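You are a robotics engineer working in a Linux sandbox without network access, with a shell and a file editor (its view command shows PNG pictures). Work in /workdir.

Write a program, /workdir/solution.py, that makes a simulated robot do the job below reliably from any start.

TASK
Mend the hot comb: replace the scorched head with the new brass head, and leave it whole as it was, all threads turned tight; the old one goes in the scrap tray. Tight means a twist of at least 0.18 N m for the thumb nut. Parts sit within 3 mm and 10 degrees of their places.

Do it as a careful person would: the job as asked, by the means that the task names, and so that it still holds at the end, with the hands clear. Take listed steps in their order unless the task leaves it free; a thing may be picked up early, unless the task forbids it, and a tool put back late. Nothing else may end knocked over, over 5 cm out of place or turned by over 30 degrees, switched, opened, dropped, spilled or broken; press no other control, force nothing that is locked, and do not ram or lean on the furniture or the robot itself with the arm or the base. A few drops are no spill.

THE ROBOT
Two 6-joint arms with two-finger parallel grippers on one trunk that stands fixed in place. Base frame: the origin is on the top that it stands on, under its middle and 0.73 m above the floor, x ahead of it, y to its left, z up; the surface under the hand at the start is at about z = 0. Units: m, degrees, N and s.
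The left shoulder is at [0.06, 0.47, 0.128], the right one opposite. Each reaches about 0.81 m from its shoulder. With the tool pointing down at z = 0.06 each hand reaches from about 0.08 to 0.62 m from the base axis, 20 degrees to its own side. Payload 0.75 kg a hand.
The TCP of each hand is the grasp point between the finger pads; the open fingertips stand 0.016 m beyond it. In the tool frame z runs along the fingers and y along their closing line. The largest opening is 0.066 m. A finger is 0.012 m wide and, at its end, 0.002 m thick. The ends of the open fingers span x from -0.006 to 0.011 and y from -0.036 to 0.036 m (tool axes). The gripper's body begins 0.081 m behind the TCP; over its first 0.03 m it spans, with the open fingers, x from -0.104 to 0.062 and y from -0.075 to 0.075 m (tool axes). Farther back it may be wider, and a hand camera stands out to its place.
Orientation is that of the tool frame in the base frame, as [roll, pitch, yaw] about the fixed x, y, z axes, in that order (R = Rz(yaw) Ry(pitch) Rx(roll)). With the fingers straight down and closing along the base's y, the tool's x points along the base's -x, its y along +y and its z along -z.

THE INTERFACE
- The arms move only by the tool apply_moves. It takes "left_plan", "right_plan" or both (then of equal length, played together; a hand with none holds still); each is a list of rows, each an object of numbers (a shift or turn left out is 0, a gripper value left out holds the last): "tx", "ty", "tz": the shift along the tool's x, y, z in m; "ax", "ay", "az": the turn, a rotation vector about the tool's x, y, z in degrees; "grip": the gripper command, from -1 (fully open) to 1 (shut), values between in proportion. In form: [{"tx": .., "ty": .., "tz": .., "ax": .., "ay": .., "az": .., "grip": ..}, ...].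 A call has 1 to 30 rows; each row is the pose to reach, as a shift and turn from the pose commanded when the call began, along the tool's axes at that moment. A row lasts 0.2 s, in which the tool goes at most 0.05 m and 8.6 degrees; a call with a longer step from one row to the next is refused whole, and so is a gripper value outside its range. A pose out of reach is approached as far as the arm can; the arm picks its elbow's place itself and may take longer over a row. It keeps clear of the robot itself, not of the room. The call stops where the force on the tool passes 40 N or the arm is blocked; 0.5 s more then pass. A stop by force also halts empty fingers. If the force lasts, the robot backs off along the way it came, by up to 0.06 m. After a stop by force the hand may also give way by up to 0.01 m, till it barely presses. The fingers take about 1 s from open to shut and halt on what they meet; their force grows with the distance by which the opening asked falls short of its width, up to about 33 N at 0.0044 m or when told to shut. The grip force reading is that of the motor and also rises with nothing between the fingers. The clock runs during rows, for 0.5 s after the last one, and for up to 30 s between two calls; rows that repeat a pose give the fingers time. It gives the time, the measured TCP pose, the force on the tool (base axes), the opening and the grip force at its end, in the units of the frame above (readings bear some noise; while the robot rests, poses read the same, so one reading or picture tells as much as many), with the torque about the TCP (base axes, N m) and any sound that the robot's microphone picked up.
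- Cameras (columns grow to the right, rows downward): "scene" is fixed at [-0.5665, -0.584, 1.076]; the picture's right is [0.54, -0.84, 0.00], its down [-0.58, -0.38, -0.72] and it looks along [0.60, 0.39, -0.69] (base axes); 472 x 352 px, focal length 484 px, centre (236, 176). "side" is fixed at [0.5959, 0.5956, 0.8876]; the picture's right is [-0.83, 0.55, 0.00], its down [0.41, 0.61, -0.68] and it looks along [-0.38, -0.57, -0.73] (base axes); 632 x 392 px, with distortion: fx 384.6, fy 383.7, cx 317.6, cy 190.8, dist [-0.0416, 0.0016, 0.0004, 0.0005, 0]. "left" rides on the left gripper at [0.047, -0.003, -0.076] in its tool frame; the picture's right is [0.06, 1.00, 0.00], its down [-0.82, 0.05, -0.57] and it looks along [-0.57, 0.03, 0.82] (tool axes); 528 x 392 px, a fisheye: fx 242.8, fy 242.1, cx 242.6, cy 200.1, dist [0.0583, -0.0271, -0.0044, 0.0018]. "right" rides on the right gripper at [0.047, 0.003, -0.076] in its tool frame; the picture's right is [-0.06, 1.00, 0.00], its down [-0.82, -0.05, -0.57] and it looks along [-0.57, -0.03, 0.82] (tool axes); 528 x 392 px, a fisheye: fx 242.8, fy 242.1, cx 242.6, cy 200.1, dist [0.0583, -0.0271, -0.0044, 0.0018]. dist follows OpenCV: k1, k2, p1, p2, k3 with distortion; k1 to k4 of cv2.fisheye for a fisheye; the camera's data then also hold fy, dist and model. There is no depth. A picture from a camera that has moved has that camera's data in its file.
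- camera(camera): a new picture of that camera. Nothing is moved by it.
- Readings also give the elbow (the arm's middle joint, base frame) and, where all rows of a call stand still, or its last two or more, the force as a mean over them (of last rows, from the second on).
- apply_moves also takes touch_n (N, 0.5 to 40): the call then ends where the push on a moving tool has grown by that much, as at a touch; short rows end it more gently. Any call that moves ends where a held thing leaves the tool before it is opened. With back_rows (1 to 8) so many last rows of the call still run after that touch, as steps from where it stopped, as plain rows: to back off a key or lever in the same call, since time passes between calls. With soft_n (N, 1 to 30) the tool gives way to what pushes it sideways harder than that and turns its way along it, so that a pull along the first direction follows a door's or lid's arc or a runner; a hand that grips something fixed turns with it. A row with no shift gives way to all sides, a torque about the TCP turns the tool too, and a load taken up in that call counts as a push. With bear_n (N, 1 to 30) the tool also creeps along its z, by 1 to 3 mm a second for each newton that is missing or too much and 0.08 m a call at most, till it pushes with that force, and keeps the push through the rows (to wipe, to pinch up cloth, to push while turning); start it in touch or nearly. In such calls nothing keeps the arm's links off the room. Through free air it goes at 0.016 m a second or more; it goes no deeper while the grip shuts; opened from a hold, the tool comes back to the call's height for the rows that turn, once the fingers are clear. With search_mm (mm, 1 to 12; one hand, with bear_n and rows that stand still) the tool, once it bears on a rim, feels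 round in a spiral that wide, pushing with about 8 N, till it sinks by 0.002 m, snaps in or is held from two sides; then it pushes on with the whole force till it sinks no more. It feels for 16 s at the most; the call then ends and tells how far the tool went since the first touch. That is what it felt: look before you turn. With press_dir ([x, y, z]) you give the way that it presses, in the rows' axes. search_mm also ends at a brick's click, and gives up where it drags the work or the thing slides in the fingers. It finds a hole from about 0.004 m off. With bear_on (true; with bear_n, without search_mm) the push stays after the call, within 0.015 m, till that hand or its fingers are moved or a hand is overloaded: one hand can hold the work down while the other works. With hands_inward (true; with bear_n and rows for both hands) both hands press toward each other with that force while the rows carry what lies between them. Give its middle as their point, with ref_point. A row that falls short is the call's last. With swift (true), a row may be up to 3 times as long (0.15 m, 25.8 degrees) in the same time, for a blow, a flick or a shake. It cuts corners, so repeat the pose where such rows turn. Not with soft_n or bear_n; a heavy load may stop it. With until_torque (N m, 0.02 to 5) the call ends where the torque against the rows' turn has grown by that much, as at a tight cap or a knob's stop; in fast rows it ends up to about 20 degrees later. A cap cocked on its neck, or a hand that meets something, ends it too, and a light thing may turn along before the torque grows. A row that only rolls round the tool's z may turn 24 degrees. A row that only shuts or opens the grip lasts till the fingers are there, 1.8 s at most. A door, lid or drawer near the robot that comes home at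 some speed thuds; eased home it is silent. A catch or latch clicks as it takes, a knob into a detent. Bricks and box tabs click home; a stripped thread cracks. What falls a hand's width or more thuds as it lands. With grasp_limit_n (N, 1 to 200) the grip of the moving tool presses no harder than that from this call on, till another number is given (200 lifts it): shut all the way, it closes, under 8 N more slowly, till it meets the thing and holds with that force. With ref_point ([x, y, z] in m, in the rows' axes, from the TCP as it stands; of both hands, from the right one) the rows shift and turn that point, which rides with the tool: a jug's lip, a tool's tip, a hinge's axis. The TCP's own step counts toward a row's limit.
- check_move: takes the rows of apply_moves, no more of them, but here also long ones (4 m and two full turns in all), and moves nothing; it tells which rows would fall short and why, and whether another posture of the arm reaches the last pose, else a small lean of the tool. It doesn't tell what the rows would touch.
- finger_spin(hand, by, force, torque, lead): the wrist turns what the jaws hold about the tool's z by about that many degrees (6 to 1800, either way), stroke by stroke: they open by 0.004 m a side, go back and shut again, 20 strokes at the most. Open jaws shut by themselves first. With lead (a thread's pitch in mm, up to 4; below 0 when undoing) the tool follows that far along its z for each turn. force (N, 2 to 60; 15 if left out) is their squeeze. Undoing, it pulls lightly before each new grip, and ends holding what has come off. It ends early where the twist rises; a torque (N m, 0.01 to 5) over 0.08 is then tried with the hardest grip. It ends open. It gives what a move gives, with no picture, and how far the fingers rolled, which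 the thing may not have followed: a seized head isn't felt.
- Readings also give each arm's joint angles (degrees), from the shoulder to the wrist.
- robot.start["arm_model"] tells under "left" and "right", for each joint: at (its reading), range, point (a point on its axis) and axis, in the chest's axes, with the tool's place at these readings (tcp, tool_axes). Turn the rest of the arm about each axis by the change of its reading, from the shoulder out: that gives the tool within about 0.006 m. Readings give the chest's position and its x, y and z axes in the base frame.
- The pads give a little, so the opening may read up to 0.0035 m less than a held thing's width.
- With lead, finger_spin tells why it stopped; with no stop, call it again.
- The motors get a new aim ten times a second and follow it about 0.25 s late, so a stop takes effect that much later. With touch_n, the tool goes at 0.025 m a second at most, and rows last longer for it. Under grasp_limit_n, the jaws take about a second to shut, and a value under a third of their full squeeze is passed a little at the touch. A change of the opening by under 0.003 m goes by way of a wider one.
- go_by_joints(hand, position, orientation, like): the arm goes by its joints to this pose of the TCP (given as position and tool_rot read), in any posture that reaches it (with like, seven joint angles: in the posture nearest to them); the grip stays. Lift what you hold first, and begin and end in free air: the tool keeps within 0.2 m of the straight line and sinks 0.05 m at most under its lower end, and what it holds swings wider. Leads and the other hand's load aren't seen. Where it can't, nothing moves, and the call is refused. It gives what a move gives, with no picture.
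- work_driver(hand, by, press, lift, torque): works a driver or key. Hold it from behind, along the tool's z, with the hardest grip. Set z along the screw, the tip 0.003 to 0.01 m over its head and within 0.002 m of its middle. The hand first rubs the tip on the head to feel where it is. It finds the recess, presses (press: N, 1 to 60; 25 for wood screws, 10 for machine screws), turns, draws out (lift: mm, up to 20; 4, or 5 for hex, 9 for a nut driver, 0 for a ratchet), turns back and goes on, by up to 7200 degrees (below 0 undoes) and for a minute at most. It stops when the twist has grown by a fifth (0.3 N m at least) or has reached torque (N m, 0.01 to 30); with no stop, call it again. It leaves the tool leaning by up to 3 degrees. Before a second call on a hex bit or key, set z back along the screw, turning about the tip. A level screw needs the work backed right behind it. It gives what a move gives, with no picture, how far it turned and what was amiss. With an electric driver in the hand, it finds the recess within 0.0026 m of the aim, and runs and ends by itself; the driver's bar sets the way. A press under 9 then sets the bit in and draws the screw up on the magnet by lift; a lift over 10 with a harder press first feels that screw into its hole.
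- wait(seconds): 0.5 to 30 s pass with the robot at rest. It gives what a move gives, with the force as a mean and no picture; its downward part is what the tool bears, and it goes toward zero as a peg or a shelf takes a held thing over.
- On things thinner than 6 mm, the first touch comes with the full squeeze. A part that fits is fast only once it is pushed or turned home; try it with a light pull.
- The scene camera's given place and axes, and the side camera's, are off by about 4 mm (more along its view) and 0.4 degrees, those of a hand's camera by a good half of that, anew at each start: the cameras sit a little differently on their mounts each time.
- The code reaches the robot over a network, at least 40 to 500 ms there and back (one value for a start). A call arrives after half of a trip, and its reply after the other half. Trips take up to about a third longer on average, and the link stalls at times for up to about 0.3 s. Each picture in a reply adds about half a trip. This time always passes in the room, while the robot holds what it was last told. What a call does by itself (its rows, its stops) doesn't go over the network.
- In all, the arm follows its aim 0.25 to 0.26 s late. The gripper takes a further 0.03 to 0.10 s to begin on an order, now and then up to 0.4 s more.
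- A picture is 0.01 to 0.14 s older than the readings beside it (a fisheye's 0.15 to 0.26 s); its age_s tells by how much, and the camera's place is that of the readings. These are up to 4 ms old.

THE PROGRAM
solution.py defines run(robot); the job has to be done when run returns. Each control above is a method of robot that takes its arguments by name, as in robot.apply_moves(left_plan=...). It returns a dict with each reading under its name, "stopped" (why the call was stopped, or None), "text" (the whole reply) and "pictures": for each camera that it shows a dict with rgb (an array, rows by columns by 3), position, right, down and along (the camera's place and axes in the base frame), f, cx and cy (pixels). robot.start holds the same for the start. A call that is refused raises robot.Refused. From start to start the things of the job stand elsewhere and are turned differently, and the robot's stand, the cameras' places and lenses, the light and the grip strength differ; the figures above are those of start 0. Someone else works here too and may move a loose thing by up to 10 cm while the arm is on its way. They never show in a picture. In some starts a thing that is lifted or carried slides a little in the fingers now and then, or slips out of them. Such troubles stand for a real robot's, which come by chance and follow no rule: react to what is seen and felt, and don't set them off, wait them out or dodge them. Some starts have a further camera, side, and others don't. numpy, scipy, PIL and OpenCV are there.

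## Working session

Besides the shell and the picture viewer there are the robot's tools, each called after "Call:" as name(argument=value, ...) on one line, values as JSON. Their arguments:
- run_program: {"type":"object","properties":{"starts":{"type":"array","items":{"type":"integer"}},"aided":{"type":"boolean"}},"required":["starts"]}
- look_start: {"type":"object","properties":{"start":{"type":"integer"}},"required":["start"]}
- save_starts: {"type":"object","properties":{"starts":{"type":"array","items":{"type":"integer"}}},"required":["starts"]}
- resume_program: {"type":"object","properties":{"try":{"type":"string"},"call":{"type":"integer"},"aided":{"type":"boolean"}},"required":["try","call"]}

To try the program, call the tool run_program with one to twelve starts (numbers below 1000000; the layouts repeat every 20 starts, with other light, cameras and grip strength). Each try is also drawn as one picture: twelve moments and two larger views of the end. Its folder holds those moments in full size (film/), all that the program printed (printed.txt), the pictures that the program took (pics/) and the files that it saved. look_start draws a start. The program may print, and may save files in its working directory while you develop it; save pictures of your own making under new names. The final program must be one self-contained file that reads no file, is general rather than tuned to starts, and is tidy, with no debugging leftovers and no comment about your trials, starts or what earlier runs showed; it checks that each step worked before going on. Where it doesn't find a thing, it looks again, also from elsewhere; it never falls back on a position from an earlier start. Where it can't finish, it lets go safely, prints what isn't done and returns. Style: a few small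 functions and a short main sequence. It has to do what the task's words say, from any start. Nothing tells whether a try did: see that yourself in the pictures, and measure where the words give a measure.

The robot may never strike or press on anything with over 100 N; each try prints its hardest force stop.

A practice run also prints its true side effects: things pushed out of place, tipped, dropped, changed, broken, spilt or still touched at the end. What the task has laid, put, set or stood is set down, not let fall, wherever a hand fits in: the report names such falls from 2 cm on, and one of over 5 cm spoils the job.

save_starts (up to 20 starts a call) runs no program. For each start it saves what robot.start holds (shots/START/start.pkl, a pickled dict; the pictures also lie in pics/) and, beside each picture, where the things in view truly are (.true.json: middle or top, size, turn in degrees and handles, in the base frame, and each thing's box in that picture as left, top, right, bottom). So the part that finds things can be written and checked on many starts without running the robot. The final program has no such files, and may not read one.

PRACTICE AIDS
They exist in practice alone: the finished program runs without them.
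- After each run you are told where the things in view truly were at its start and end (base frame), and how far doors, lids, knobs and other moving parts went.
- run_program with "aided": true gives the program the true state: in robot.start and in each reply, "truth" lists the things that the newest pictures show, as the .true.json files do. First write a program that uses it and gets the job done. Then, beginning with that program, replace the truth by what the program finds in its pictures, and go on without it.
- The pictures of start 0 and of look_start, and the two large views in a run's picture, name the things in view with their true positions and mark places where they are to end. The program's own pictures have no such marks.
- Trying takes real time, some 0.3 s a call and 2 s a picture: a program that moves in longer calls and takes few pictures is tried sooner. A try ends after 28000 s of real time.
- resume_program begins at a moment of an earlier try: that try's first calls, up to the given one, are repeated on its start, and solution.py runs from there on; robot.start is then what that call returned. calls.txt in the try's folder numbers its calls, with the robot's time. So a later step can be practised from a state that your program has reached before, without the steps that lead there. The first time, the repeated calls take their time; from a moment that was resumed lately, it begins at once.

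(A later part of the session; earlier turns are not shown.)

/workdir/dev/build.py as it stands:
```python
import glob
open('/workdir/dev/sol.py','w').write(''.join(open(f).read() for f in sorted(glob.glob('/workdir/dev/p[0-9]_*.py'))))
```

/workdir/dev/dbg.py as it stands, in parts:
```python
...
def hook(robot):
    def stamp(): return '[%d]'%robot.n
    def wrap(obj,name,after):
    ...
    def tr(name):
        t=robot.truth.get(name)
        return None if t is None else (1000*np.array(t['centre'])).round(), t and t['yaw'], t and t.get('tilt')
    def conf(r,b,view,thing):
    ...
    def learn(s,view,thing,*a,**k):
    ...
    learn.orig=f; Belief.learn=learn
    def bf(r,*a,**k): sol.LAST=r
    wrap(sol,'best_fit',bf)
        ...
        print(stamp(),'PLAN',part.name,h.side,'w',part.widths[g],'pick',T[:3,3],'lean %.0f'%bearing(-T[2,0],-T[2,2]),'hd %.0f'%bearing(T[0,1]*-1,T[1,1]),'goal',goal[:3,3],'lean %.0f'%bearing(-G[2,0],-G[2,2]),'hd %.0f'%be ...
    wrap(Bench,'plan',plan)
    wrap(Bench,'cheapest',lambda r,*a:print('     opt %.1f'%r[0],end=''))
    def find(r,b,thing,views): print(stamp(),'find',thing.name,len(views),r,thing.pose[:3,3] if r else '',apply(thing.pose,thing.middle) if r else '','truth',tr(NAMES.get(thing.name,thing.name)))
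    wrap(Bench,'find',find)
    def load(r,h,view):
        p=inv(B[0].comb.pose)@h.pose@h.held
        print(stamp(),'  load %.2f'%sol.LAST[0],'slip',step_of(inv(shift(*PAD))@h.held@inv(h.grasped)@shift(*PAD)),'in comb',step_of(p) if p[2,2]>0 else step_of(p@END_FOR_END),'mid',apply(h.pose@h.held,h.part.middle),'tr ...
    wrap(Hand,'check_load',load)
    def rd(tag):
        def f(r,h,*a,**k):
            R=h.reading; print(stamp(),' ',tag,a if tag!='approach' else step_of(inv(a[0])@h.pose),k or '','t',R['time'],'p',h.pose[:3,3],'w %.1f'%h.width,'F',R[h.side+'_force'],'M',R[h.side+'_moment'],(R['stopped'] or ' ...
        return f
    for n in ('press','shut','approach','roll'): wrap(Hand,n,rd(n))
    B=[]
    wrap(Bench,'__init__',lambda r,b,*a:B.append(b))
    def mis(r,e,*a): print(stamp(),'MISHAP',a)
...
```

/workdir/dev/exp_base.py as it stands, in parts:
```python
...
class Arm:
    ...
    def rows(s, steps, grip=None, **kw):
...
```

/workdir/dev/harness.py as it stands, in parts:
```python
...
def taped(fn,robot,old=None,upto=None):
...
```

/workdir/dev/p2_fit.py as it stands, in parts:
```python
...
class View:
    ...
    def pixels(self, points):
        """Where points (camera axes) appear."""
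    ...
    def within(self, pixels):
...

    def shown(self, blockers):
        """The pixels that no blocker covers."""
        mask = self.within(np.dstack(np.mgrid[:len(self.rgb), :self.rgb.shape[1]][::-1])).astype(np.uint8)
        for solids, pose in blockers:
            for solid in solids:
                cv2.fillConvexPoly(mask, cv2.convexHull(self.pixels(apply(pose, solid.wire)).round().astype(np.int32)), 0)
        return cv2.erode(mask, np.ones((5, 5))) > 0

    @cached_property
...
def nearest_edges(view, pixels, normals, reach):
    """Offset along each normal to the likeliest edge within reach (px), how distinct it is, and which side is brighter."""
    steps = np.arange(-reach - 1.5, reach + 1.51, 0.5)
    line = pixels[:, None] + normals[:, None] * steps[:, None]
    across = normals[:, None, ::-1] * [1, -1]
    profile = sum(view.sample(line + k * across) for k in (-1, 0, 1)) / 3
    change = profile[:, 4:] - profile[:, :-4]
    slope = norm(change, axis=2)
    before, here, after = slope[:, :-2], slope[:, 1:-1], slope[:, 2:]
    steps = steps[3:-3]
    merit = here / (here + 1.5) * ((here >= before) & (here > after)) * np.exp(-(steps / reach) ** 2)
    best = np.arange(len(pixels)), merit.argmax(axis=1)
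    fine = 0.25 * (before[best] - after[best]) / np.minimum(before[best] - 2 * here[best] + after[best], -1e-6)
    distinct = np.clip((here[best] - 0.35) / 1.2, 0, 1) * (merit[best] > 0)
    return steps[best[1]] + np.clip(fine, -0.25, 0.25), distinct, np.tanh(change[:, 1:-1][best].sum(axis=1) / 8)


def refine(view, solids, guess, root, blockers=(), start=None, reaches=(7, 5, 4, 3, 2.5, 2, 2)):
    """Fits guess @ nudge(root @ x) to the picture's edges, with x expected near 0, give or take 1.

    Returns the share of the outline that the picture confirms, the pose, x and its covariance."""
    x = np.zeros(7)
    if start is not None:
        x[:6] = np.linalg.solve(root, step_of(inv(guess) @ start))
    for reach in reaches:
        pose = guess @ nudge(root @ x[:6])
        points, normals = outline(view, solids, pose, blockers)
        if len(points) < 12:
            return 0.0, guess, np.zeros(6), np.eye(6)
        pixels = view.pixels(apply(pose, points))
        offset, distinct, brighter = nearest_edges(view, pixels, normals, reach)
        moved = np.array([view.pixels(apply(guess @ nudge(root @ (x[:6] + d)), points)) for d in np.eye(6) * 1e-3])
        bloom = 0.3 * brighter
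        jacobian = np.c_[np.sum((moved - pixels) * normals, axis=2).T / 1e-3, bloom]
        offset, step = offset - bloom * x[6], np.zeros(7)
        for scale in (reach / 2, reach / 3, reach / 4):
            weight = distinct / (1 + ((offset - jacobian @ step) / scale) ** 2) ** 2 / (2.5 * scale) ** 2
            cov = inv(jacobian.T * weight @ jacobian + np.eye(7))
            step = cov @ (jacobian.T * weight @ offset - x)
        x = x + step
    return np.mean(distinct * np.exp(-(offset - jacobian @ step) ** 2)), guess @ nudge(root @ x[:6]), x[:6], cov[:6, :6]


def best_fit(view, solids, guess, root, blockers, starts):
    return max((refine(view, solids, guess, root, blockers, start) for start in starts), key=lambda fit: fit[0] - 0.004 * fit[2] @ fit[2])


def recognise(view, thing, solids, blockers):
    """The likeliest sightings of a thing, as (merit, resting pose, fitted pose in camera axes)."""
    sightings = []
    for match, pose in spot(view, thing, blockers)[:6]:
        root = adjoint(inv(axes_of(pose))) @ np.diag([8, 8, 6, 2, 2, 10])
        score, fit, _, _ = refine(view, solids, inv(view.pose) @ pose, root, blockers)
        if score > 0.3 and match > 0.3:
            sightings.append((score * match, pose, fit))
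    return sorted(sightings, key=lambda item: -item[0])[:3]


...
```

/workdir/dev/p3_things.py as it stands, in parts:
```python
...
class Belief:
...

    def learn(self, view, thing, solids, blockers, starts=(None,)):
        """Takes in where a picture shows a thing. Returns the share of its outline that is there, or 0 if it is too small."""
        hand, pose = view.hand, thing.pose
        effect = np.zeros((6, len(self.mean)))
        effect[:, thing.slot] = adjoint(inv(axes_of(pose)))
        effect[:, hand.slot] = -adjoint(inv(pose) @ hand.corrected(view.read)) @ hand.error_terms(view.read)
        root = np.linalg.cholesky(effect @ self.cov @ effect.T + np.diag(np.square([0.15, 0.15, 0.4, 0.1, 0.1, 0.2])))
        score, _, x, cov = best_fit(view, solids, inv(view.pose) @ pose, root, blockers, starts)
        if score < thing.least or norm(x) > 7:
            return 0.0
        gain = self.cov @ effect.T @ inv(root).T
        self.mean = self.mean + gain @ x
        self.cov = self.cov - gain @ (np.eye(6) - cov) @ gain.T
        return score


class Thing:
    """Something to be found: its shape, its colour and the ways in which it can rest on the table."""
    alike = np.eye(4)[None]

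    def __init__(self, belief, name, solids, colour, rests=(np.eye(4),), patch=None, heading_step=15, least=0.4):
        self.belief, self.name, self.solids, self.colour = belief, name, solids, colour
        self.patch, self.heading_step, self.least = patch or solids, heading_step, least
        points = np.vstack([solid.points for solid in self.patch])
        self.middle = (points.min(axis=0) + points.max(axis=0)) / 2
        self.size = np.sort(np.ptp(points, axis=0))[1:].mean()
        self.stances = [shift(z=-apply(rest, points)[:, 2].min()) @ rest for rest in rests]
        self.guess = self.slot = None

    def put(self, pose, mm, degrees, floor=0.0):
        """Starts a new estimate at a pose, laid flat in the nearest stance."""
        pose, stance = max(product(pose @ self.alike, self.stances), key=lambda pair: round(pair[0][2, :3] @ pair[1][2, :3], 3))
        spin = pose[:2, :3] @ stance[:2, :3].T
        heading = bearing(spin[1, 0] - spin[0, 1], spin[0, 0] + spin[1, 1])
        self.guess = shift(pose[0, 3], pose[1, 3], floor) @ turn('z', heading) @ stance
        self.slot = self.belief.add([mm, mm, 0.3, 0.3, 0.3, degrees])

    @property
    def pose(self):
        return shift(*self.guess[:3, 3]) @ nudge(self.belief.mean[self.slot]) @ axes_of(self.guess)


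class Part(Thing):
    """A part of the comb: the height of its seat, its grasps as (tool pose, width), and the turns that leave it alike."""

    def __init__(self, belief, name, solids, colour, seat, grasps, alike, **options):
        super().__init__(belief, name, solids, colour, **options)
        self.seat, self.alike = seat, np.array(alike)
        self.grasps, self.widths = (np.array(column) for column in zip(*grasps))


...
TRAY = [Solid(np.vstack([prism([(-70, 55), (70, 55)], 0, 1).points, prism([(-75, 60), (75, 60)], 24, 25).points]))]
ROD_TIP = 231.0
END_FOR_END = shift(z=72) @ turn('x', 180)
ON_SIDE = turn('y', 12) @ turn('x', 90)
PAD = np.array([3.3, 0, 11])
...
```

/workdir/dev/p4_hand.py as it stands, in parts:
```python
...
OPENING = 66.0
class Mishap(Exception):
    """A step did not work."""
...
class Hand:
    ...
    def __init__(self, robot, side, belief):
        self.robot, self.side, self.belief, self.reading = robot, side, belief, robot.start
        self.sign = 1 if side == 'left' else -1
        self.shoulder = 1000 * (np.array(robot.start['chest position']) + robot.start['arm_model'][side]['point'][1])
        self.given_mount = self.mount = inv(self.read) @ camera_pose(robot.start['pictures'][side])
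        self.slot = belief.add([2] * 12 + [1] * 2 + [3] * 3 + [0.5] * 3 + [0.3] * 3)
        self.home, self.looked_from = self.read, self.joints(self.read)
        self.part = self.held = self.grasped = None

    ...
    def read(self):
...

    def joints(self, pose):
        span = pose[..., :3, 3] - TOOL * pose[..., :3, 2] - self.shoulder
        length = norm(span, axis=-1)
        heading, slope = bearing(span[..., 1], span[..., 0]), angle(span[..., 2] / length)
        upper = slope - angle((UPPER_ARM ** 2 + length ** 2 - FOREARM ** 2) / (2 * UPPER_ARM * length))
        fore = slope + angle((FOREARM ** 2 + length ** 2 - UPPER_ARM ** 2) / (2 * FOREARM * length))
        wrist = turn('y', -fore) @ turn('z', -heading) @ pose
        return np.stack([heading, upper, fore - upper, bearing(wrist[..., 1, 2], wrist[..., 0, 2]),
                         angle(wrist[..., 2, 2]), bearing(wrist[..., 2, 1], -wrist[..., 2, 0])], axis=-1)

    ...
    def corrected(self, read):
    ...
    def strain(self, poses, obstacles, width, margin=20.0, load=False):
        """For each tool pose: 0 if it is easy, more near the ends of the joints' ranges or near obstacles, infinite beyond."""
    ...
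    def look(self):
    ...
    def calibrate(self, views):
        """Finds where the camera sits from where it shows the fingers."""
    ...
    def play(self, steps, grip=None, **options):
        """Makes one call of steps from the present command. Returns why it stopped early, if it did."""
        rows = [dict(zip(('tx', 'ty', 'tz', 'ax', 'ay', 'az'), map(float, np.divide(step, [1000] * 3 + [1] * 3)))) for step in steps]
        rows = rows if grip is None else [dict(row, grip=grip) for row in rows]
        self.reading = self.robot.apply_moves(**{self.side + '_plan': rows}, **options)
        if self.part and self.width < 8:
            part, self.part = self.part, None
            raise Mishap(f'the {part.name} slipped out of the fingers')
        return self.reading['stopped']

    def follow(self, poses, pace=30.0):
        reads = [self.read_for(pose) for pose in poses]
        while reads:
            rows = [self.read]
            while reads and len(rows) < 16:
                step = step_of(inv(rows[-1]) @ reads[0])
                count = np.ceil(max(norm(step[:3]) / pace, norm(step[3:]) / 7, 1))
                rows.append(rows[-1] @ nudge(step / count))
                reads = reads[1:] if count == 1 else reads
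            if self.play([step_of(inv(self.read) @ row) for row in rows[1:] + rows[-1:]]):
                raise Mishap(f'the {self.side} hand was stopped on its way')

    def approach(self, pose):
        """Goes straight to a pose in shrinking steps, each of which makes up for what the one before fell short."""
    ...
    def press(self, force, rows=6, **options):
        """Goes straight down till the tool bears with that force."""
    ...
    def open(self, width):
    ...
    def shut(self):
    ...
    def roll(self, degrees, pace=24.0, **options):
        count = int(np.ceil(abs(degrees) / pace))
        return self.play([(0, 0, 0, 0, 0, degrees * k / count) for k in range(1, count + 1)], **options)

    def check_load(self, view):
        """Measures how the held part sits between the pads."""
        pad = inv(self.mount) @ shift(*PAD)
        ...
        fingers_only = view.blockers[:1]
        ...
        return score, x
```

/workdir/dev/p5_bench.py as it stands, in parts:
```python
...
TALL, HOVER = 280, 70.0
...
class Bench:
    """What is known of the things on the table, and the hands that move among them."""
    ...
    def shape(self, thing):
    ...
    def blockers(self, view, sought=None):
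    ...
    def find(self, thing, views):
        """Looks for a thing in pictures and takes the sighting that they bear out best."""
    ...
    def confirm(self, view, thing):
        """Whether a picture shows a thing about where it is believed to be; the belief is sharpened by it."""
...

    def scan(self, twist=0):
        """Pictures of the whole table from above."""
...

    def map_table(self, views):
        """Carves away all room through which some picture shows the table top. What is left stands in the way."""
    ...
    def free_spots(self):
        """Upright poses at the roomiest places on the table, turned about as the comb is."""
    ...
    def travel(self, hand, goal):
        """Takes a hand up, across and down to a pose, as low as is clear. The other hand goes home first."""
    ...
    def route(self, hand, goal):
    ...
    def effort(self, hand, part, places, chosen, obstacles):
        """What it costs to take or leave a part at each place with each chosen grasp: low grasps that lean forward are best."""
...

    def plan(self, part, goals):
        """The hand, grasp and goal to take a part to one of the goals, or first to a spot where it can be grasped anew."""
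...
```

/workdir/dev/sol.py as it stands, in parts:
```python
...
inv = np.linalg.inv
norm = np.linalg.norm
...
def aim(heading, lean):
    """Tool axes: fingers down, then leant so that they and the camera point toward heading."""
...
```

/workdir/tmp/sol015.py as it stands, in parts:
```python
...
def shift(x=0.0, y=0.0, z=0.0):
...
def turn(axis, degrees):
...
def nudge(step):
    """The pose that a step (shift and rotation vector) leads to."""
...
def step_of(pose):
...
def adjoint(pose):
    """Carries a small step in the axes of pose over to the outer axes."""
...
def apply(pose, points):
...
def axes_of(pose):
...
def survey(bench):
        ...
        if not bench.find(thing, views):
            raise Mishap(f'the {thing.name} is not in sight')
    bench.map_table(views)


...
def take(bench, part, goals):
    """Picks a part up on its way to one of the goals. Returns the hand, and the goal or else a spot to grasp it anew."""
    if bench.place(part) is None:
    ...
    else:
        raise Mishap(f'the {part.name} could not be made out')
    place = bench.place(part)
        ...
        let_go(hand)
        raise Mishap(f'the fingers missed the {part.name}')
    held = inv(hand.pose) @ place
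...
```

```bash
cd /workdir; python - <<'EOF'
p='dev/p2_fit.py'; s=open(p).read()
a=s.index("def best_fit("); b=s.index("def recognise(")
s=s[:a]+'''def best_fit(view, solids, guess, root, blockers, starts=None):
    """The best of several fits; without starts, they begin at the guess and round it, as far out as it is uncertain."""
    if starts is None:
        middle = np.vstack([solid.points for solid in solids]).mean(axis=0)
        sideways = (guess[:3, :3] @ adjoint(shift(*-middle))[:3] @ root)[:2]
        _, spread, ways = np.linalg.svd(sideways, full_matrices=False)
        steps = [(0, 1, -1) if mm * view.lens[0, 0] > 3 * norm(apply(guess, middle)) else (0,) for mm in spread]
        starts = [guess @ nudge(root @ (step @ ways)) for step in np.array(list(product(*steps)))]
    return max((refine(view, solids, guess, root, blockers, start) for start in starts), key=merit)


def merit(fit):
    return fit[0] - 0.004 * fit[2] @ fit[2]


'''+s[b:]
s=s.replace("    return 0.0, guess, np.zeros(6), np.eye(6)\n","    return 0.0, guess, np.zeros(6), np.eye(6)\n")
s=s.replace("        merit = here","        merit = here")
s=s.replace("""    merit = here / (here + 1.5) * ((here >= before) & (here > after)) * np.exp(-(steps / reach) ** 2)
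    best = np.arange(len(pixels)), merit.argmax(axis=1)""","""    peaks = here / (here + 1.5) * ((here >= before) & (here > after)) * np.exp(-(steps / reach) ** 2)
    best = np.arange(len(pixels)), peaks.argmax(axis=1)""").replace("* (merit[best] > 0)","* (peaks[best] > 0)")
open(p,'w').write(s)

p='dev/p3_things.py'; s=open(p).read()
s=s.replace("def learn(self, view, thing, solids, blockers, starts=(None,)):","def learn(self, view, thing, solids, blockers, starts=None):")
s=s.replace("ROD_TIP = 231.0\n","ROD_TIP, NUT_LOOSE, TRAY_FLOOR = 231.0, 225.0, 4.0\n")
open(p,'w').write(s)

p='dev/p4_hand.py'; s=open(p).read()
a=s.index("    def check_load(")
s=s[:a]+'''    def look_past_load(self):
        """A picture, from which it is first measured how the held part sits between the pads."""
        view, tool = self.look(), inv(self.mount)
        about_pad = adjoint(inv(self.grasped) @ shift(*PAD))
        firm, slid = (best_fit(view, self.part.solids, tool @ self.grasped, about_pad @ np.diag(spread), view.blockers[:1], starts)
                      for spread, starts in (([1.5, 0.3, 1.5, 1, 3, 3], (None, tool @ self.held)), ([5, 0.3, 5, 1, 10, 5], self.slides(tool))))
        if merit(slid) > merit(firm) + 0.04:
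            firm, self.grasped = slid, self.mount @ slid[1]
        if firm[0] < 0.35:
            raise Mishap(f'the {self.part.name} has shifted in the fingers')
        self.held = self.mount @ firm[1]
        view.load = [(self.part.solids, self.held)]
        return view

    def slides(self, tool):
        """Poses (camera axes) to which the held part may have slid or swung."""
        down = self.pose[2, :3] * (-1, 0, -1)
        return [tool @ shift(*PAD + mm * down) @ turn('y', degrees) @ shift(*-PAD) @ self.held
                for mm, degrees in product((-4, 0, 4, 8), (-8, 0, 8))]


'''
s=s.replace('''        self.reading = self.robot.apply_moves(**{self.side + '_plan': rows}, **options)
''','''        try:
            self.reading = self.robot.apply_moves(**{self.side + '_plan': rows}, **options)
        except self.robot.Refused as refusal:
            raise Mishap(f'a move was refused: {refusal}') from refusal
''')
s=s.replace("self.part = self.held = self.grasped = None","self.part = self.grasp = self.grasped = self.held = None")
s=s.replace('''    def joints(self, pose):''','''    @property
    def spin(self):
        return self.reading[self.side + '_joint angles'][-1]

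    @property
    def twist(self):
        """The torque against a clockwise roll of the tool, in N m."""
        return -self.read[:3, 2] @ self.reading[self.side + '_moment']

    def joints(self, pose):''')
s=s.replace('''            if self.play([step_of(inv(self.read) @ row) for row in rows[1:] + rows[-1:]]):
                raise Mishap(f'the {self.side} hand was stopped on its way')''','''            stopped = self.play([step_of(inv(self.read) @ row) for row in rows[1:] + rows[-1:]])
            if stopped:
                raise Mishap(stopped)''')
s=s.replace("count = int(np.ceil(abs(degrees) / pace))","count = int(abs(degrees) / pace) + 1")
open(p,'w').write(s)

p='dev/p5_bench.py'; s=open(p).read()
s=s.replace('''    def scan(self, twist=0):''','''    def measure_on_rod(self, view, part):
        """Notes how high a picture shows a part on the rod, or that it is not there."""
        self.stack.pop(part, None)
        comb, root = inv(view.pose) @ self.comb.pose, np.diag([0.7, 0.7, 3, 1, 1, 3])
        fits = [refine(view, part.solids, comb @ shift(z=z), root, self.blockers(view)) for z in np.arange(part.seat, ROD_TIP + 1, 4)]
        score, pose, _, _ = max(fits, key=merit)
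        if score > part.least and view.coloured(part, pose, view.blockers) > 0.3:
            self.stack[part], part.guess = (inv(comb) @ pose)[2, 3], None

    def circle(self, point, distance, lean):
        """Pictures of a point from two sides, taken by the hand that does it most easily."""
        headings, leans = np.mgrid[0:360:20, -10:41:10].reshape(2, -1)
        poses, obstacles = shift(*point) @ aim(headings, leans) @ shift(z=-distance), self.obstacles()
        apart = np.cos(np.radians(headings[:, None] - headings))
        options = []
        for hand in self.hands:
            cost = hand.strain(poses, obstacles, OPENING, 40) + ((leans - lean) / 30) ** 2 + norm(point - hand.shoulder) / 200
            pairs = cost[:, None] + cost + 3 * (apart + 0.3) ** 2 + 20 * (hand.part is not None)
            options.append((pairs.min(), hand, np.unravel_index(pairs.argmin(), pairs.shape)))
        cost, hand, pair = min(options, key=lambda option: option[0])
        for index in pair if cost < 100 else ():
            self.travel(hand, poses[index])
            yield hand.look()

    def scan(self, twist=0):''')
s=s.replace('''    def plan(self, part, goals):''','''    def nearest_goal(self, hand, goals):
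        """The goal that a hand can best take its load to, as it holds it."""
        costs = self.effort(hand, hand.part, goals, [hand.grasp], self.obstacles())[:, 0]
        if costs.min() > 100:
            raise Mishap(f'there is no way to put the {hand.part.name} down')
        return goals[costs.argmin()]

    def plan(self, part, goals):''')
open(p,'w').write(s)

p='dev/p2_fit.py'; s=open(p).read()
s=s.replace('''    def shown(self, blockers):
        """The pixels that no blocker covers."""
        mask = self.within(np.dstack(np.mgrid[:len(self.rgb), :self.rgb.shape[1]][::-1])).astype(np.uint8)
        for solids, pose in blockers:
            for solid in solids:
                cv2.fillConvexPoly(mask, cv2.convexHull(self.pixels(apply(pose, solid.wire)).round().astype(np.int32)), 0)
        return cv2.erode(mask, np.ones((5, 5))) > 0
''','''    def covered(self, bodies):
        """The pixels that bodies, as (solids, pose in camera axes), cover."""
        mask = np.zeros(self.rgb.shape[:2], np.uint8)
        for solids, pose in bodies:
            for solid in solids:
                cv2.fillConvexPoly(mask, cv2.convexHull(self.pixels(apply(pose, solid.wire)).round().astype(np.int32)), 1)
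        return mask > 0

    def shown(self, blockers):
        lit = self.within(np.dstack(np.mgrid[:len(self.rgb), :self.rgb.shape[1]][::-1]))
        return ndimage.binary_erosion(lit & ~self.covered(blockers), iterations=2)

    def coloured(self, thing, pose, blockers):
        """The share of a thing's silhouette at a pose (camera axes) that has its colour."""
        inside = self.covered([(thing.patch, pose)]) & self.shown(blockers)
        return np.sum(thing.colour(*self.colours) & inside) / max(inside.sum(), 20)
''')
open(p,'w').write(s)
EOF
cat > dev/p6_job.py <<'EOF'
# ---------------------------------------------------------------- looking

def survey(bench):
    """Finds the comb, the new head and the tray, and what else stands on the table."""
    views = bench.scan()
    for hand in bench.hands:
        hand.calibrate([view for view in views if view.hand is hand])
    for thing in (bench.comb, bench.new_head, bench.tray):
        if not bench.find(thing, views):
            search(bench, thing)
    bench.map_table(views)


def search(bench, thing, point=None):
    """Looks for a thing round a point, then all over the table."""
    if point is not None and bench.find(thing, list(bench.circle(point * (1, 1, 0), 170, 0))):
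        return
    if not any(bench.find(thing, bench.scan(twist)) for twist in (0, 25, -25)):
        raise Mishap(f'the {thing.name} is not in sight')


def watch(bench, hand, thing):
    """Whether a close look shows a thing where it is expected. If not, it is looked for."""
    view = hand.look_past_load() if hand.part else hand.look()
    if thing in bench.stack:
        return bench.confirm(view, bench.comb)
    thing.put(thing.pose, 4, 5)
    if bench.confirm(view, thing):
        return True
    search(bench, thing, thing.pose[:3, 3])
    return False


def locate(bench, part):
    """Finds a part again that has slipped: on the rod, or else on the table."""
    if bench.place(part) is None:
        for view in bench.circle(apply(bench.comb.pose, (0, 0, 200)), 110, 25):
            bench.confirm(view, bench.comb)
            bench.measure_on_rod(view, part)
            if part in bench.stack:
                return
        search(bench, part, part.last_held[:3, 3])


# ---------------------------------------------------------------- taking and leaving

def take(bench, part, goals):
    """Picks a part up on its way to one of the goals. Returns the hand, and the goal or else a spot to grasp it anew."""
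    for _ in range(4):
        hand, grasp, goal = bench.plan(part, goals)
        tool, width = part.grasps[grasp], part.widths[grasp]
        bench.travel(hand, bench.place(part) @ tool @ shift(z=-HOVER))
        if watch(bench, hand, part):
            hand.open(width + 24)
            hand.follow([bench.place(part) @ tool @ shift(z=-32)], pace=15)
            if bench.confirm(hand.look(), part):
                grip(bench, hand, part, grasp)
                return hand, goal
            let_go(hand)
    raise Mishap(f'the {part.name} could not be made out')


def grip(bench, hand, part, grasp):
    """Closes on a part and lifts it clear."""
    place, tool, width = bench.place(part), part.grasps[grasp], part.widths[grasp]
    hand.approach(place @ tool)
    hand.shut()
    if not width - 5 < hand.width < width + 2:
        raise Mishap(f'the fingers missed the {part.name}')
    start, held = hand.pose, inv(hand.pose) @ place
    hand.part, hand.grasp, part.guess = part, grasp, None
    hand.held = hand.grasped = shift(y=-(held @ tool)[1, 3]) @ held
    height = bench.stack.pop(part, None)
    hand.follow([shift(z=20) @ start], pace=6)
    if height and hand.pose[2, 3] < start[2, 3] + 4:
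        hand.follow([start], pace=6)
        hand.part, bench.stack[part] = None, height
        raise Mishap(f'the {part.name} is still fast')
    lift_clear(bench, hand)


def lift_clear(bench, hand):
    """Raises the load straight up, off the rod or the table."""
    start, middle = hand.pose, apply(inv(bench.comb.pose) @ hand.pose @ hand.held, hand.part.middle)
    top = ROD_TIP + 20 if norm(middle[:2]) < 30 else 30
    rise = top - hand.lowest()
    if rise > 5:
        hand.follow(shift(z=np.linspace(0, rise, int(rise / 10) + 2)[1:]) @ start, pace=10)
    hand.look_past_load()


def let_go(hand):
    hand.open(hand.width + 20)
    hand.follow([hand.pose @ shift(z=-30), hand.pose @ shift(z=-HOVER)], pace=12)
    hand.open(OPENING)


def set_down(bench, hand, goal):
    part = hand.part
    bench.travel(hand, shift(z=30) @ goal @ inv(hand.held))
    hand.look_past_load()
    hand.approach(shift(z=7) @ goal @ inv(hand.held))
    hand.press(4, rows=8)
    if hand.lowest() > 12:
        raise Mishap(f'something lies under the {part.name}')
    part.put(hand.pose @ hand.held, 4, 5)
    let_go(hand)
    bench.confirm(hand.look(), part)


def slide_on(bench, hand, goal):
    """Threads the held part onto the rod and down to the height of the goal."""
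    part, alike = hand.part, min(hand.part.alike, key=lambda alike: norm(axes_of(bench.comb.pose @ alike) - axes_of(goal)))
    seat = NUT_LOOSE if part is bench.nut else part.seat

    def tool(height):
        return bench.comb.pose @ shift(z=height) @ alike @ inv(hand.held)

    def height():
        bench.confirm(hand.look_past_load(), bench.comb)
        return (inv(bench.comb.pose) @ hand.pose @ hand.held @ inv(alike))[2, 3]

    bench.travel(hand, tool(ROD_TIP + 20))
    for side in (25, -25):
        height()
        hand.follow([tool(ROD_TIP + 20) @ shift(y=side)], pace=15)
    for gap in (18, 8, 1.5):
        height()
        hand.approach(tool(ROD_TIP + gap))
    heights, stalls = [height()], 0
    while heights[-1] > seat + 2:
        stalled = len(heights) > 1 and heights[-2] - heights[-1] < 4
        stalls += stalled
        if stalls > 3:
            raise Mishap(f'the {part.name} would not go down the rod')
        hand.press(7, search_mm=4) if stalled else hand.press(5 if heights[-1] > 215 else 8, rows=8)
        heights.append(height())
    if norm((inv(bench.comb.pose) @ hand.pose @ hand.held)[:2, 3]) > 4 or heights[-1] < seat - 4:
        raise Mishap(f'the {part.name} went past the rod')
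    hand.press(4, rows=3)
    let_go(hand)
    bench.measure_on_rod(hand.look(), part)


def free_hands(bench):
    """Sets down what a hand still holds, and draws back a hand that is not open."""
    for hand in bench.hands:
        if hand.part:
            hand.shut()
            lift_clear(bench, hand)
            spots = bench.free_spots()[:, None, None] @ np.array(hand.part.stances)[:, None] @ hand.part.alike[:2]
            set_down(bench, hand, bench.nearest_goal(hand, spots.reshape(-1, 4, 4)))
        elif hand.width < OPENING - 5:
            let_go(hand)


# ---------------------------------------------------------------- the thumb nut

def over_nut(bench, hand, lean):
    nut = shift(*apply(bench.comb.pose, (0, 0, 234.5)))
    return nut @ aim(hand.joints(nut @ aim(0, 0))[0], lean) @ shift(z=-8)


def straddle_nut(bench):
    """Brings open fingers round the nut, on its axis and as upright as a hand can reach it. Returns the hand and its lean."""
    obstacles, spins = bench.obstacles(bench.nut), turn('z', np.arange(-150, 151, 50))
    hand, lean = min(product(bench.hands, np.arange(0, 8, 0.5)),
                     key=lambda way: way[0].strain(over_nut(bench, *way) @ spins, obstacles, 40).mean() + way[1])
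    bench.travel(hand, over_nut(bench, hand, lean + 20) @ shift(z=-HOVER))
    bench.confirm(hand.look(), bench.comb)
    hand.follow([over_nut(bench, hand, lean + 10) @ shift(z=-30), over_nut(bench, hand, lean + 3) @ shift(z=-8)], pace=15)
    for degrees in (-90, 180, -90):
        hand.roll(degrees)
        bench.confirm(hand.look(), bench.comb)
    hand.approach(over_nut(bench, hand, lean))
    return hand, lean


def regrip_nut(hand, spin):
    hand.open(42)
    hand.roll(spin - hand.spin)
    hand.shut()
    if not 20 < hand.width < 28:
        raise Mishap('the fingers missed the thumb nut')


def leave_nut(bench, hand, lean):
    """Draws the hand back and measures how high the nut stands."""
    hand.open(OPENING)
    hand.roll(-hand.spin)
    hand.follow([over_nut(bench, hand, lean + 10) @ shift(z=-30), over_nut(bench, hand, lean + 25) @ shift(z=-50)], pace=15)
    bench.measure_on_rod(hand.look(), bench.nut)


def unscrew(bench):
    turns = max(NUT_LOOSE - bench.stack[bench.nut], 0) / PITCH + 1.5
    hand, lean = straddle_nut(bench)
    for _ in range(int(turns * 180 / STROKE) + 1):
        regrip_nut(hand, STROKE)
        hand.roll(-2 * STROKE)
    leave_nut(bench, hand, lean)
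    if bench.stack.get(bench.nut, 0) < NUT_LOOSE - 2.5:
        raise Mishap('the thumb nut is not loose yet')


def tighten(bench):
    """Spins the nut down till it bears, then turns on in small steps till the twist is ample."""
    put_on(bench, bench.nut)
    hand, lean = straddle_nut(bench)
    for _ in range(12):
        regrip_nut(hand, -STROKE)
        if hand.roll(2 * STROKE, until_torque=0.1):
            break
    if hand.spin > STROKE - 60:
        regrip_nut(hand, 0)
    for _ in range(15):
        hand.roll(4)
        if hand.twist > TIGHT:
            break
    twist = hand.twist
    leave_nut(bench, hand, lean)
    if twist < TIGHT or bench.stack.get(bench.nut, ROD_TIP) > bench.nut.seat + 2.5:
        raise Mishap('the thumb nut is not tight yet')


PITCH, STROKE, TIGHT = 1.0, 160, 0.36


# ---------------------------------------------------------------- the job

def carry(bench, part, goals):
    """Picks a part up in a grasp that serves for one of the goals, standing it up elsewhere first if need be."""
    for _ in range(4):
        hand, goal = take(bench, part, goals)
        if any(np.array_equal(goal, wanted) for wanted in goals):
            return hand, goal
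        set_down(bench, hand, goal)
    raise Mishap(f'the {part.name} could not be turned upright')


def lay_aside(bench, part):
    locate(bench, part)
    if part in bench.stack:
        if part is bench.nut:
            unscrew(bench)
        set_down(bench, *carry(bench, part, bench.free_spots()))


def scrap(bench, part):
    def places():
        return bench.tray.pose @ shift(z=TRAY_FLOOR) @ turn('z', np.arange(0, 360, 15)) @ shift(x=-part.middle[0])

    locate(bench, part)
    hand, goal = carry(bench, part, places())
    for _ in range(3):
        bench.travel(hand, shift(z=90) @ goal @ inv(hand.held))
        there = watch(bench, hand, bench.tray)
        goal = bench.nearest_goal(hand, places())
        if there:
            return set_down(bench, hand, goal)
    raise Mishap('the scrap tray could not be made out')


def put_on(bench, part):
    seat = NUT_LOOSE if part is bench.nut else part.seat
    locate(bench, part)
    if bench.stack.get(part, np.inf) > seat + 2.5:
        slide_on(bench, *carry(bench, part, bench.comb.pose @ shift(z=seat) @ part.alike))
    if bench.stack.get(part, np.inf) > seat + 2.5:
        raise Mishap(f'the {part.name} is not on its seat')


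def insist(bench, step, *parts):
    """Tries a step till it works, each time from free hands."""
    for _ in range(8):
        try:
            free_hands(bench)
            step(bench, *parts)
            return True
        except Mishap as mishap:
            print(f'Trying again: {mishap}.')
    return False


def withdraw(bench):
    for hand in bench.hands:
        bench.route(hand, hand.corrected(hand.home))


def run(robot):
    bench = Bench(robot)
    steps = [('find the comb, the brass head and the tray', survey),
             ('take off the thumb nut', lay_aside, bench.nut),
             ('take off the heat guard', lay_aside, bench.guard),
             ('put the scorched head in the tray', scrap, bench.old_head),
             ('fit the brass head', put_on, bench.new_head),
             ('fit the heat guard', put_on, bench.guard),
             ('fit and tighten the thumb nut', tighten)]
    while steps and insist(bench, *steps[0][1:]):
        steps.pop(0)
    insist(bench, withdraw)
    print('Not done: ' + '; '.join(step[0] for step in steps) if steps else 'The comb is mended.')
EOF
python - <<'EOF'
p='/workdir/dev/p4_hand.py'; s=open(p).read()
s=s.replace('''        if self.part and self.width < 8:
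            part, self.part = self.part, None
            raise Mishap(f'the {part.name} slipped out of the fingers')
''','''        if self.part:
            part = self.part
            part.last_held = self.pose @ self.held
            if self.width < 8:
                self.part = None
                raise Mishap(f'the {part.name} slipped out of the fingers')
''')
s=s.replace('''    def look_past_load(self):''','''    def lowest(self):
        """The height of the load's lowest point."""
        return min(apply(self.pose @ self.held, solid.points)[:, 2].min() for solid in self.part.solids)

    def look_past_load(self):''')
open(p,'w').write(s)
p='/workdir/dev/p3_things.py'; s=open(p).read()
s=s.replace("        self.seat, self.alike = seat, np.array(alike)\n","        self.seat, self.alike, self.last_held = seat, np.array(alike), np.eye(4)\n")
s=s.replace("def put(self, pose, mm, degrees, floor=0.0):","def put(self, pose, mm, degrees):").replace("shift(pose[0, 3], pose[1, 3], floor)","shift(pose[0, 3], pose[1, 3])")
open(p,'w').write(s)
p='/workdir/dev/dbg.py'; s=open(p).read()
s=s.replace("def load(r,h,view):","def load(r,h):").replace("wrap(Hand,'check_load',load)","wrap(Hand,'look_past_load',load)\n    def mor(r,b,v,part): print(stamp(),'  on rod',part.name,b.stack.get(part),'col %.2f'%sol.COL,'truth',tr(part.name))\n    wrap(Bench,'measure_on_rod',mor)\n    def col(r,*a): sol.COL=r\n    wrap(View,'coloured',col); sol.COL=0")
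s=s.replace("def bf(r,*a,**k): sol.LAST=r","def bf(r,*a,**k): sol.PREV=getattr(sol,'LAST',r); sol.LAST=r").replace("'  load %.2f'%sol.LAST[0]","'  load %.2f/%.2f'%(sol.PREV[0],sol.LAST[0])")
s=s.replace("return None if t is None else (1000*np.array(t['centre'])).round(), t and t['yaw'], t and t.get('tilt')","return None if t is None else '%s y%s t%s%s'%((1000*np.array(t['centre'])).round().astype(int),t['yaw'],t.get('tilt'),'' if t['at']==len(robot.tape)-1 else ' (old)')")
s+='''
import io, contextlib
def quiet(robot, old=None, upto=None, fn=None):
    """runs with the log going to log.txt, and prints only a digest"""
    buf=io.StringIO()
    def main(t): hook(t); (fn or sol.run)(t)
    try:
        with contextlib.redirect_stdout(buf): taped(main,robot,old,upto)
    finally:
        open('log.txt','w').write(buf.getvalue())
        print('\\n'.join(l[:160] for l in buf.getvalue().split('\\n') if any(k in l for k in ('MISHAP','Not done','mended','MISMATCH')))[-1200:])
'''
open(p,'w').write(s)
EOF
python dev/build.py; cat > solution.py <<'EOF'
import sys; sys.path.insert(0,'/workdir/dev')
import dbg
def run(robot): dbg.quiet(robot)
EOF
```

```text
(no output)
```

Call:
run_program(starts=[45,46,50,56], aided=true)

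```text
start 45: the program ran to its end; ended at 647 s after 383 calls; force stops 0; side effects: none; picture: runs/017_start45/film.png
truly, at the start (base frame, m): brass head middle [0.3, -0.158, 0.007], turned 165.0 degrees; heat guard middle [0.244, -0.098, 0.213], turned -100.0 degrees; thumb nut middle [0.246, -0.085, 0.229], turned -100.0 degrees; scorched head middle [0.244, -0.099, 0.171], turned -100.0 degrees; scrap top [0.301, 0.159, 0.004], turned -100.0 degrees; black hair swatch middle [0.262, 0.339, 0.009], turned 176.0 degrees; peg block middle [0.212, -0.272, 0.017], turned -100.0 degrees; scrap tray middle [0.301, 0.159, 0.013], turned -100.0 degrees; leaflet middle [0.499, 0.143, 0.133], turned -104.0 degrees
truly, at the end (base frame, m): brass head middle [0.244, -0.098, 0.171], turned -101.0 degrees; heat guard middle [0.244, -0.097, 0.213], turned -101.0 degrees; thumb nut middle [0.246, -0.085, 0.229], turned 23.0 degrees; scorched head middle [0.301, 0.156, 0.04], turned -85.0 degrees; scrap top [0.301, 0.159, 0.004], turned -100.0 degrees; black hair swatch middle [0.262, 0.339, 0.009], turned 176.0 degrees; peg block middle [0.212, -0.272, 0.017], turned -100.0 degrees; scrap tray middle [0.301, 0.159, 0.013], turned -100.0 degrees
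The comb is mended.

start 46: the program ran to its end; ended at 732 s after 391 calls; force stops 0; side effects: none; picture: runs/017_start46/film.png
truly, at the start (base frame, m): brass head middle [0.362, -0.064, 0.036], turned 76.0 degrees; heat guard middle [0.314, -0.027, 0.213], turned -100.0 degrees; thumb nut middle [0.317, -0.015, 0.229], turned -100.0 degrees; scorched head middle [0.314, -0.028, 0.171], turned -100.0 degrees; scrap top [0.372, 0.23, 0.004], turned -100.0 degrees; black hair swatch middle [0.333, 0.41, 0.009], turned 176.0 degrees; scrap tray middle [0.372, 0.23, 0.013], turned -100.0 degrees; peg block middle [0.283, -0.201, 0.017], turned -100.0 degrees
truly, at the end (base frame, m): brass head middle [0.315, -0.027, 0.171], turned -100.0 degrees; heat guard middle [0.315, -0.026, 0.213], turned -101.0 degrees; thumb nut middle [0.317, -0.015, 0.229], turned -107.0 degrees; scorched head middle [0.376, 0.229, 0.04], turned -70.0 degrees; scrap top [0.372, 0.23, 0.004], turned -100.0 degrees; black hair swatch middle [0.333, 0.41, 0.009], turned 176.0 degrees; scrap tray middle [0.372, 0.23, 0.013], turned -100.0 degrees; peg block middle [0.283, -0.201, 0.017], turned -100.0 degrees
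[40] MISHAP ('the fingers missed the thumb nut',)
The comb is mended.

start 50: the program ran to its end; ended at 851 s after 508 calls; force stops 0; side effects: none; picture: runs/017_start50/film.png
truly, at the start (base frame, m): brass head middle [0.186, -0.182, 0.036], turned -125.0 degrees; heat guard middle [0.138, -0.063, 0.213], turned -100.0 degrees; thumb nut middle [0.14, -0.05, 0.229], turned -100.0 degrees; scorched head middle [0.138, -0.063, 0.171], turned -100.0 degrees; scrap top [0.195, 0.194, 0.004], turned -100.0 degrees; black hair swatch middle [0.156, 0.374, 0.009], turned 176.0 degrees; leaflet middle [0.436, 0.2, 0.133], turned -93.0 degrees; peg block middle [0.243, -0.183, 0.017], turned -83.0 degrees; scrap tray middle [0.195, 0.194, 0.013], turned -100.0 degrees
truly, at the end (base frame, m): brass head middle [0.138, -0.063, 0.171], turned -101.0 degrees; heat guard middle [0.137, -0.062, 0.213], turned -105.0 degrees; thumb nut middle [0.14, -0.05, 0.229], turned -17.0 degrees; scorched head middle [0.192, 0.195, 0.04], turned -26.0 degrees; scrap top [0.195, 0.194, 0.004], turned -100.0 degrees; black hair swatch middle [0.156, 0.374, 0.009], turned 176.0 degrees; leaflet middle [0.436, 0.2, 0.133], turned -93.0 degrees; peg block middle [0.243, -0.183, 0.017], turned -83.0 degrees; scrap tray middle [0.195, 0.194, 0.013], turned -100.0 degrees
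[216] MISHAP ('the brass head would not go down the rod',)
[245] MISHAP ('the brass head slipped out of the fingers',)
[475] MISHAP ('the thumb nut is not tight yet',)
The comb is mended.

start 56: the program ran to its end; ended at 1949 s after 1504 calls; force stops 0; side effects: none; picture: runs/017_start56/film.png
truly, at the start (base frame, m): brass head middle [0.126, -0.01, 0.023], turned -119.0 degrees; heat guard middle [0.208, 0.008, 0.213], turned -100.0 degrees; thumb nut middle [0.211, 0.021, 0.229], turned -100.0 degrees; scorched head middle [0.208, 0.007, 0.171], turned -100.0 degrees; scrap top [0.265, 0.265, 0.004], turned -100.0 degrees; leaflet middle [0.487, 0.251, 0.133], turned -107.0 degrees; scrap tray middle [0.265, 0.265, 0.013], turned -100.0 degrees; black hair swatch middle [0.227, 0.445, 0.009], turned 176.0 degrees
truly, at the end (base frame, m): brass head middle [0.208, 0.007, 0.171], turned -101.0 degrees; heat guard middle [0.209, 0.009, 0.213], turned -101.0 degrees; thumb nut middle [0.211, 0.021, 0.232], turned 106.0 degrees; scorched head middle [0.265, 0.256, 0.04], turned -85.0 degrees; scrap top [0.265, 0.265, 0.004], turned -100.0 degrees; scrap tray middle [0.265, 0.265, 0.013], turned -100.0 degrees; leaflet middle [0.487, 0.251, 0.133], turned -107.0 degrees
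[76] MISHAP ('the thumb nut is not loose yet',)
[124] MISHAP ('the thumb nut is not loose yet',)
[173] MISHAP ('the thumb nut is not loose yet',)
[218] MISHAP ('the thumb nut is not loose yet',)
[263] MISHAP ('the thumb nut is not loose yet',)
[315] MISHAP ('the thumb nut is still fast',)
[765] MISHAP ('stopped in row 2 (left hand): the arm was blocked (hand on something outside); the commanded pose is now the measured one',)
[904] MISHAP ('stopped in row 2 (left hand): the arm was blocked (hand on something outside); the commanded pose is now the measured one',)
[1040] MISHAP ('stopped in row 2 (left hand): the arm was blocked (hand on something outside); the commanded pose is now the measured one',)
[1459] MISHAP ('the thumb nut is not tight yet',)
     opt inf     opt inf     opt inf[1502] MISHAP ('no hand can get at the thumb nut',)
     opt inf     opt inf     opt inf[1502] MISHAP ('no hand can get at the thumb nut',)
     opt inf     opt inf     opt inf[1502] MISHAP ('no hand can get at the thumb nut',)
     opt inf     opt inf     opt inf[1502] MISHAP ('no hand can get at the thumb nut',)
Not done: fit and tighten the thumb nut
```

```bash
cd /workdir; ls; wc -l dev/*.py
```

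```text
dev
pics
runs
shots
solution.py
start0
tmp
     2 dev/build.py
    61 dev/dbg.py
    88 dev/exp_base.py
    91 dev/fit.py
   118 dev/geo.py
    46 dev/harness.py
   127 dev/p1_geo.py
   214 dev/p2_fit.py
   136 dev/p3_things.py
   200 dev/p4_hand.py
   195 dev/p5_bench.py
   302 dev/p6_job.py
  1174 dev/sol.py
  2754 total
```

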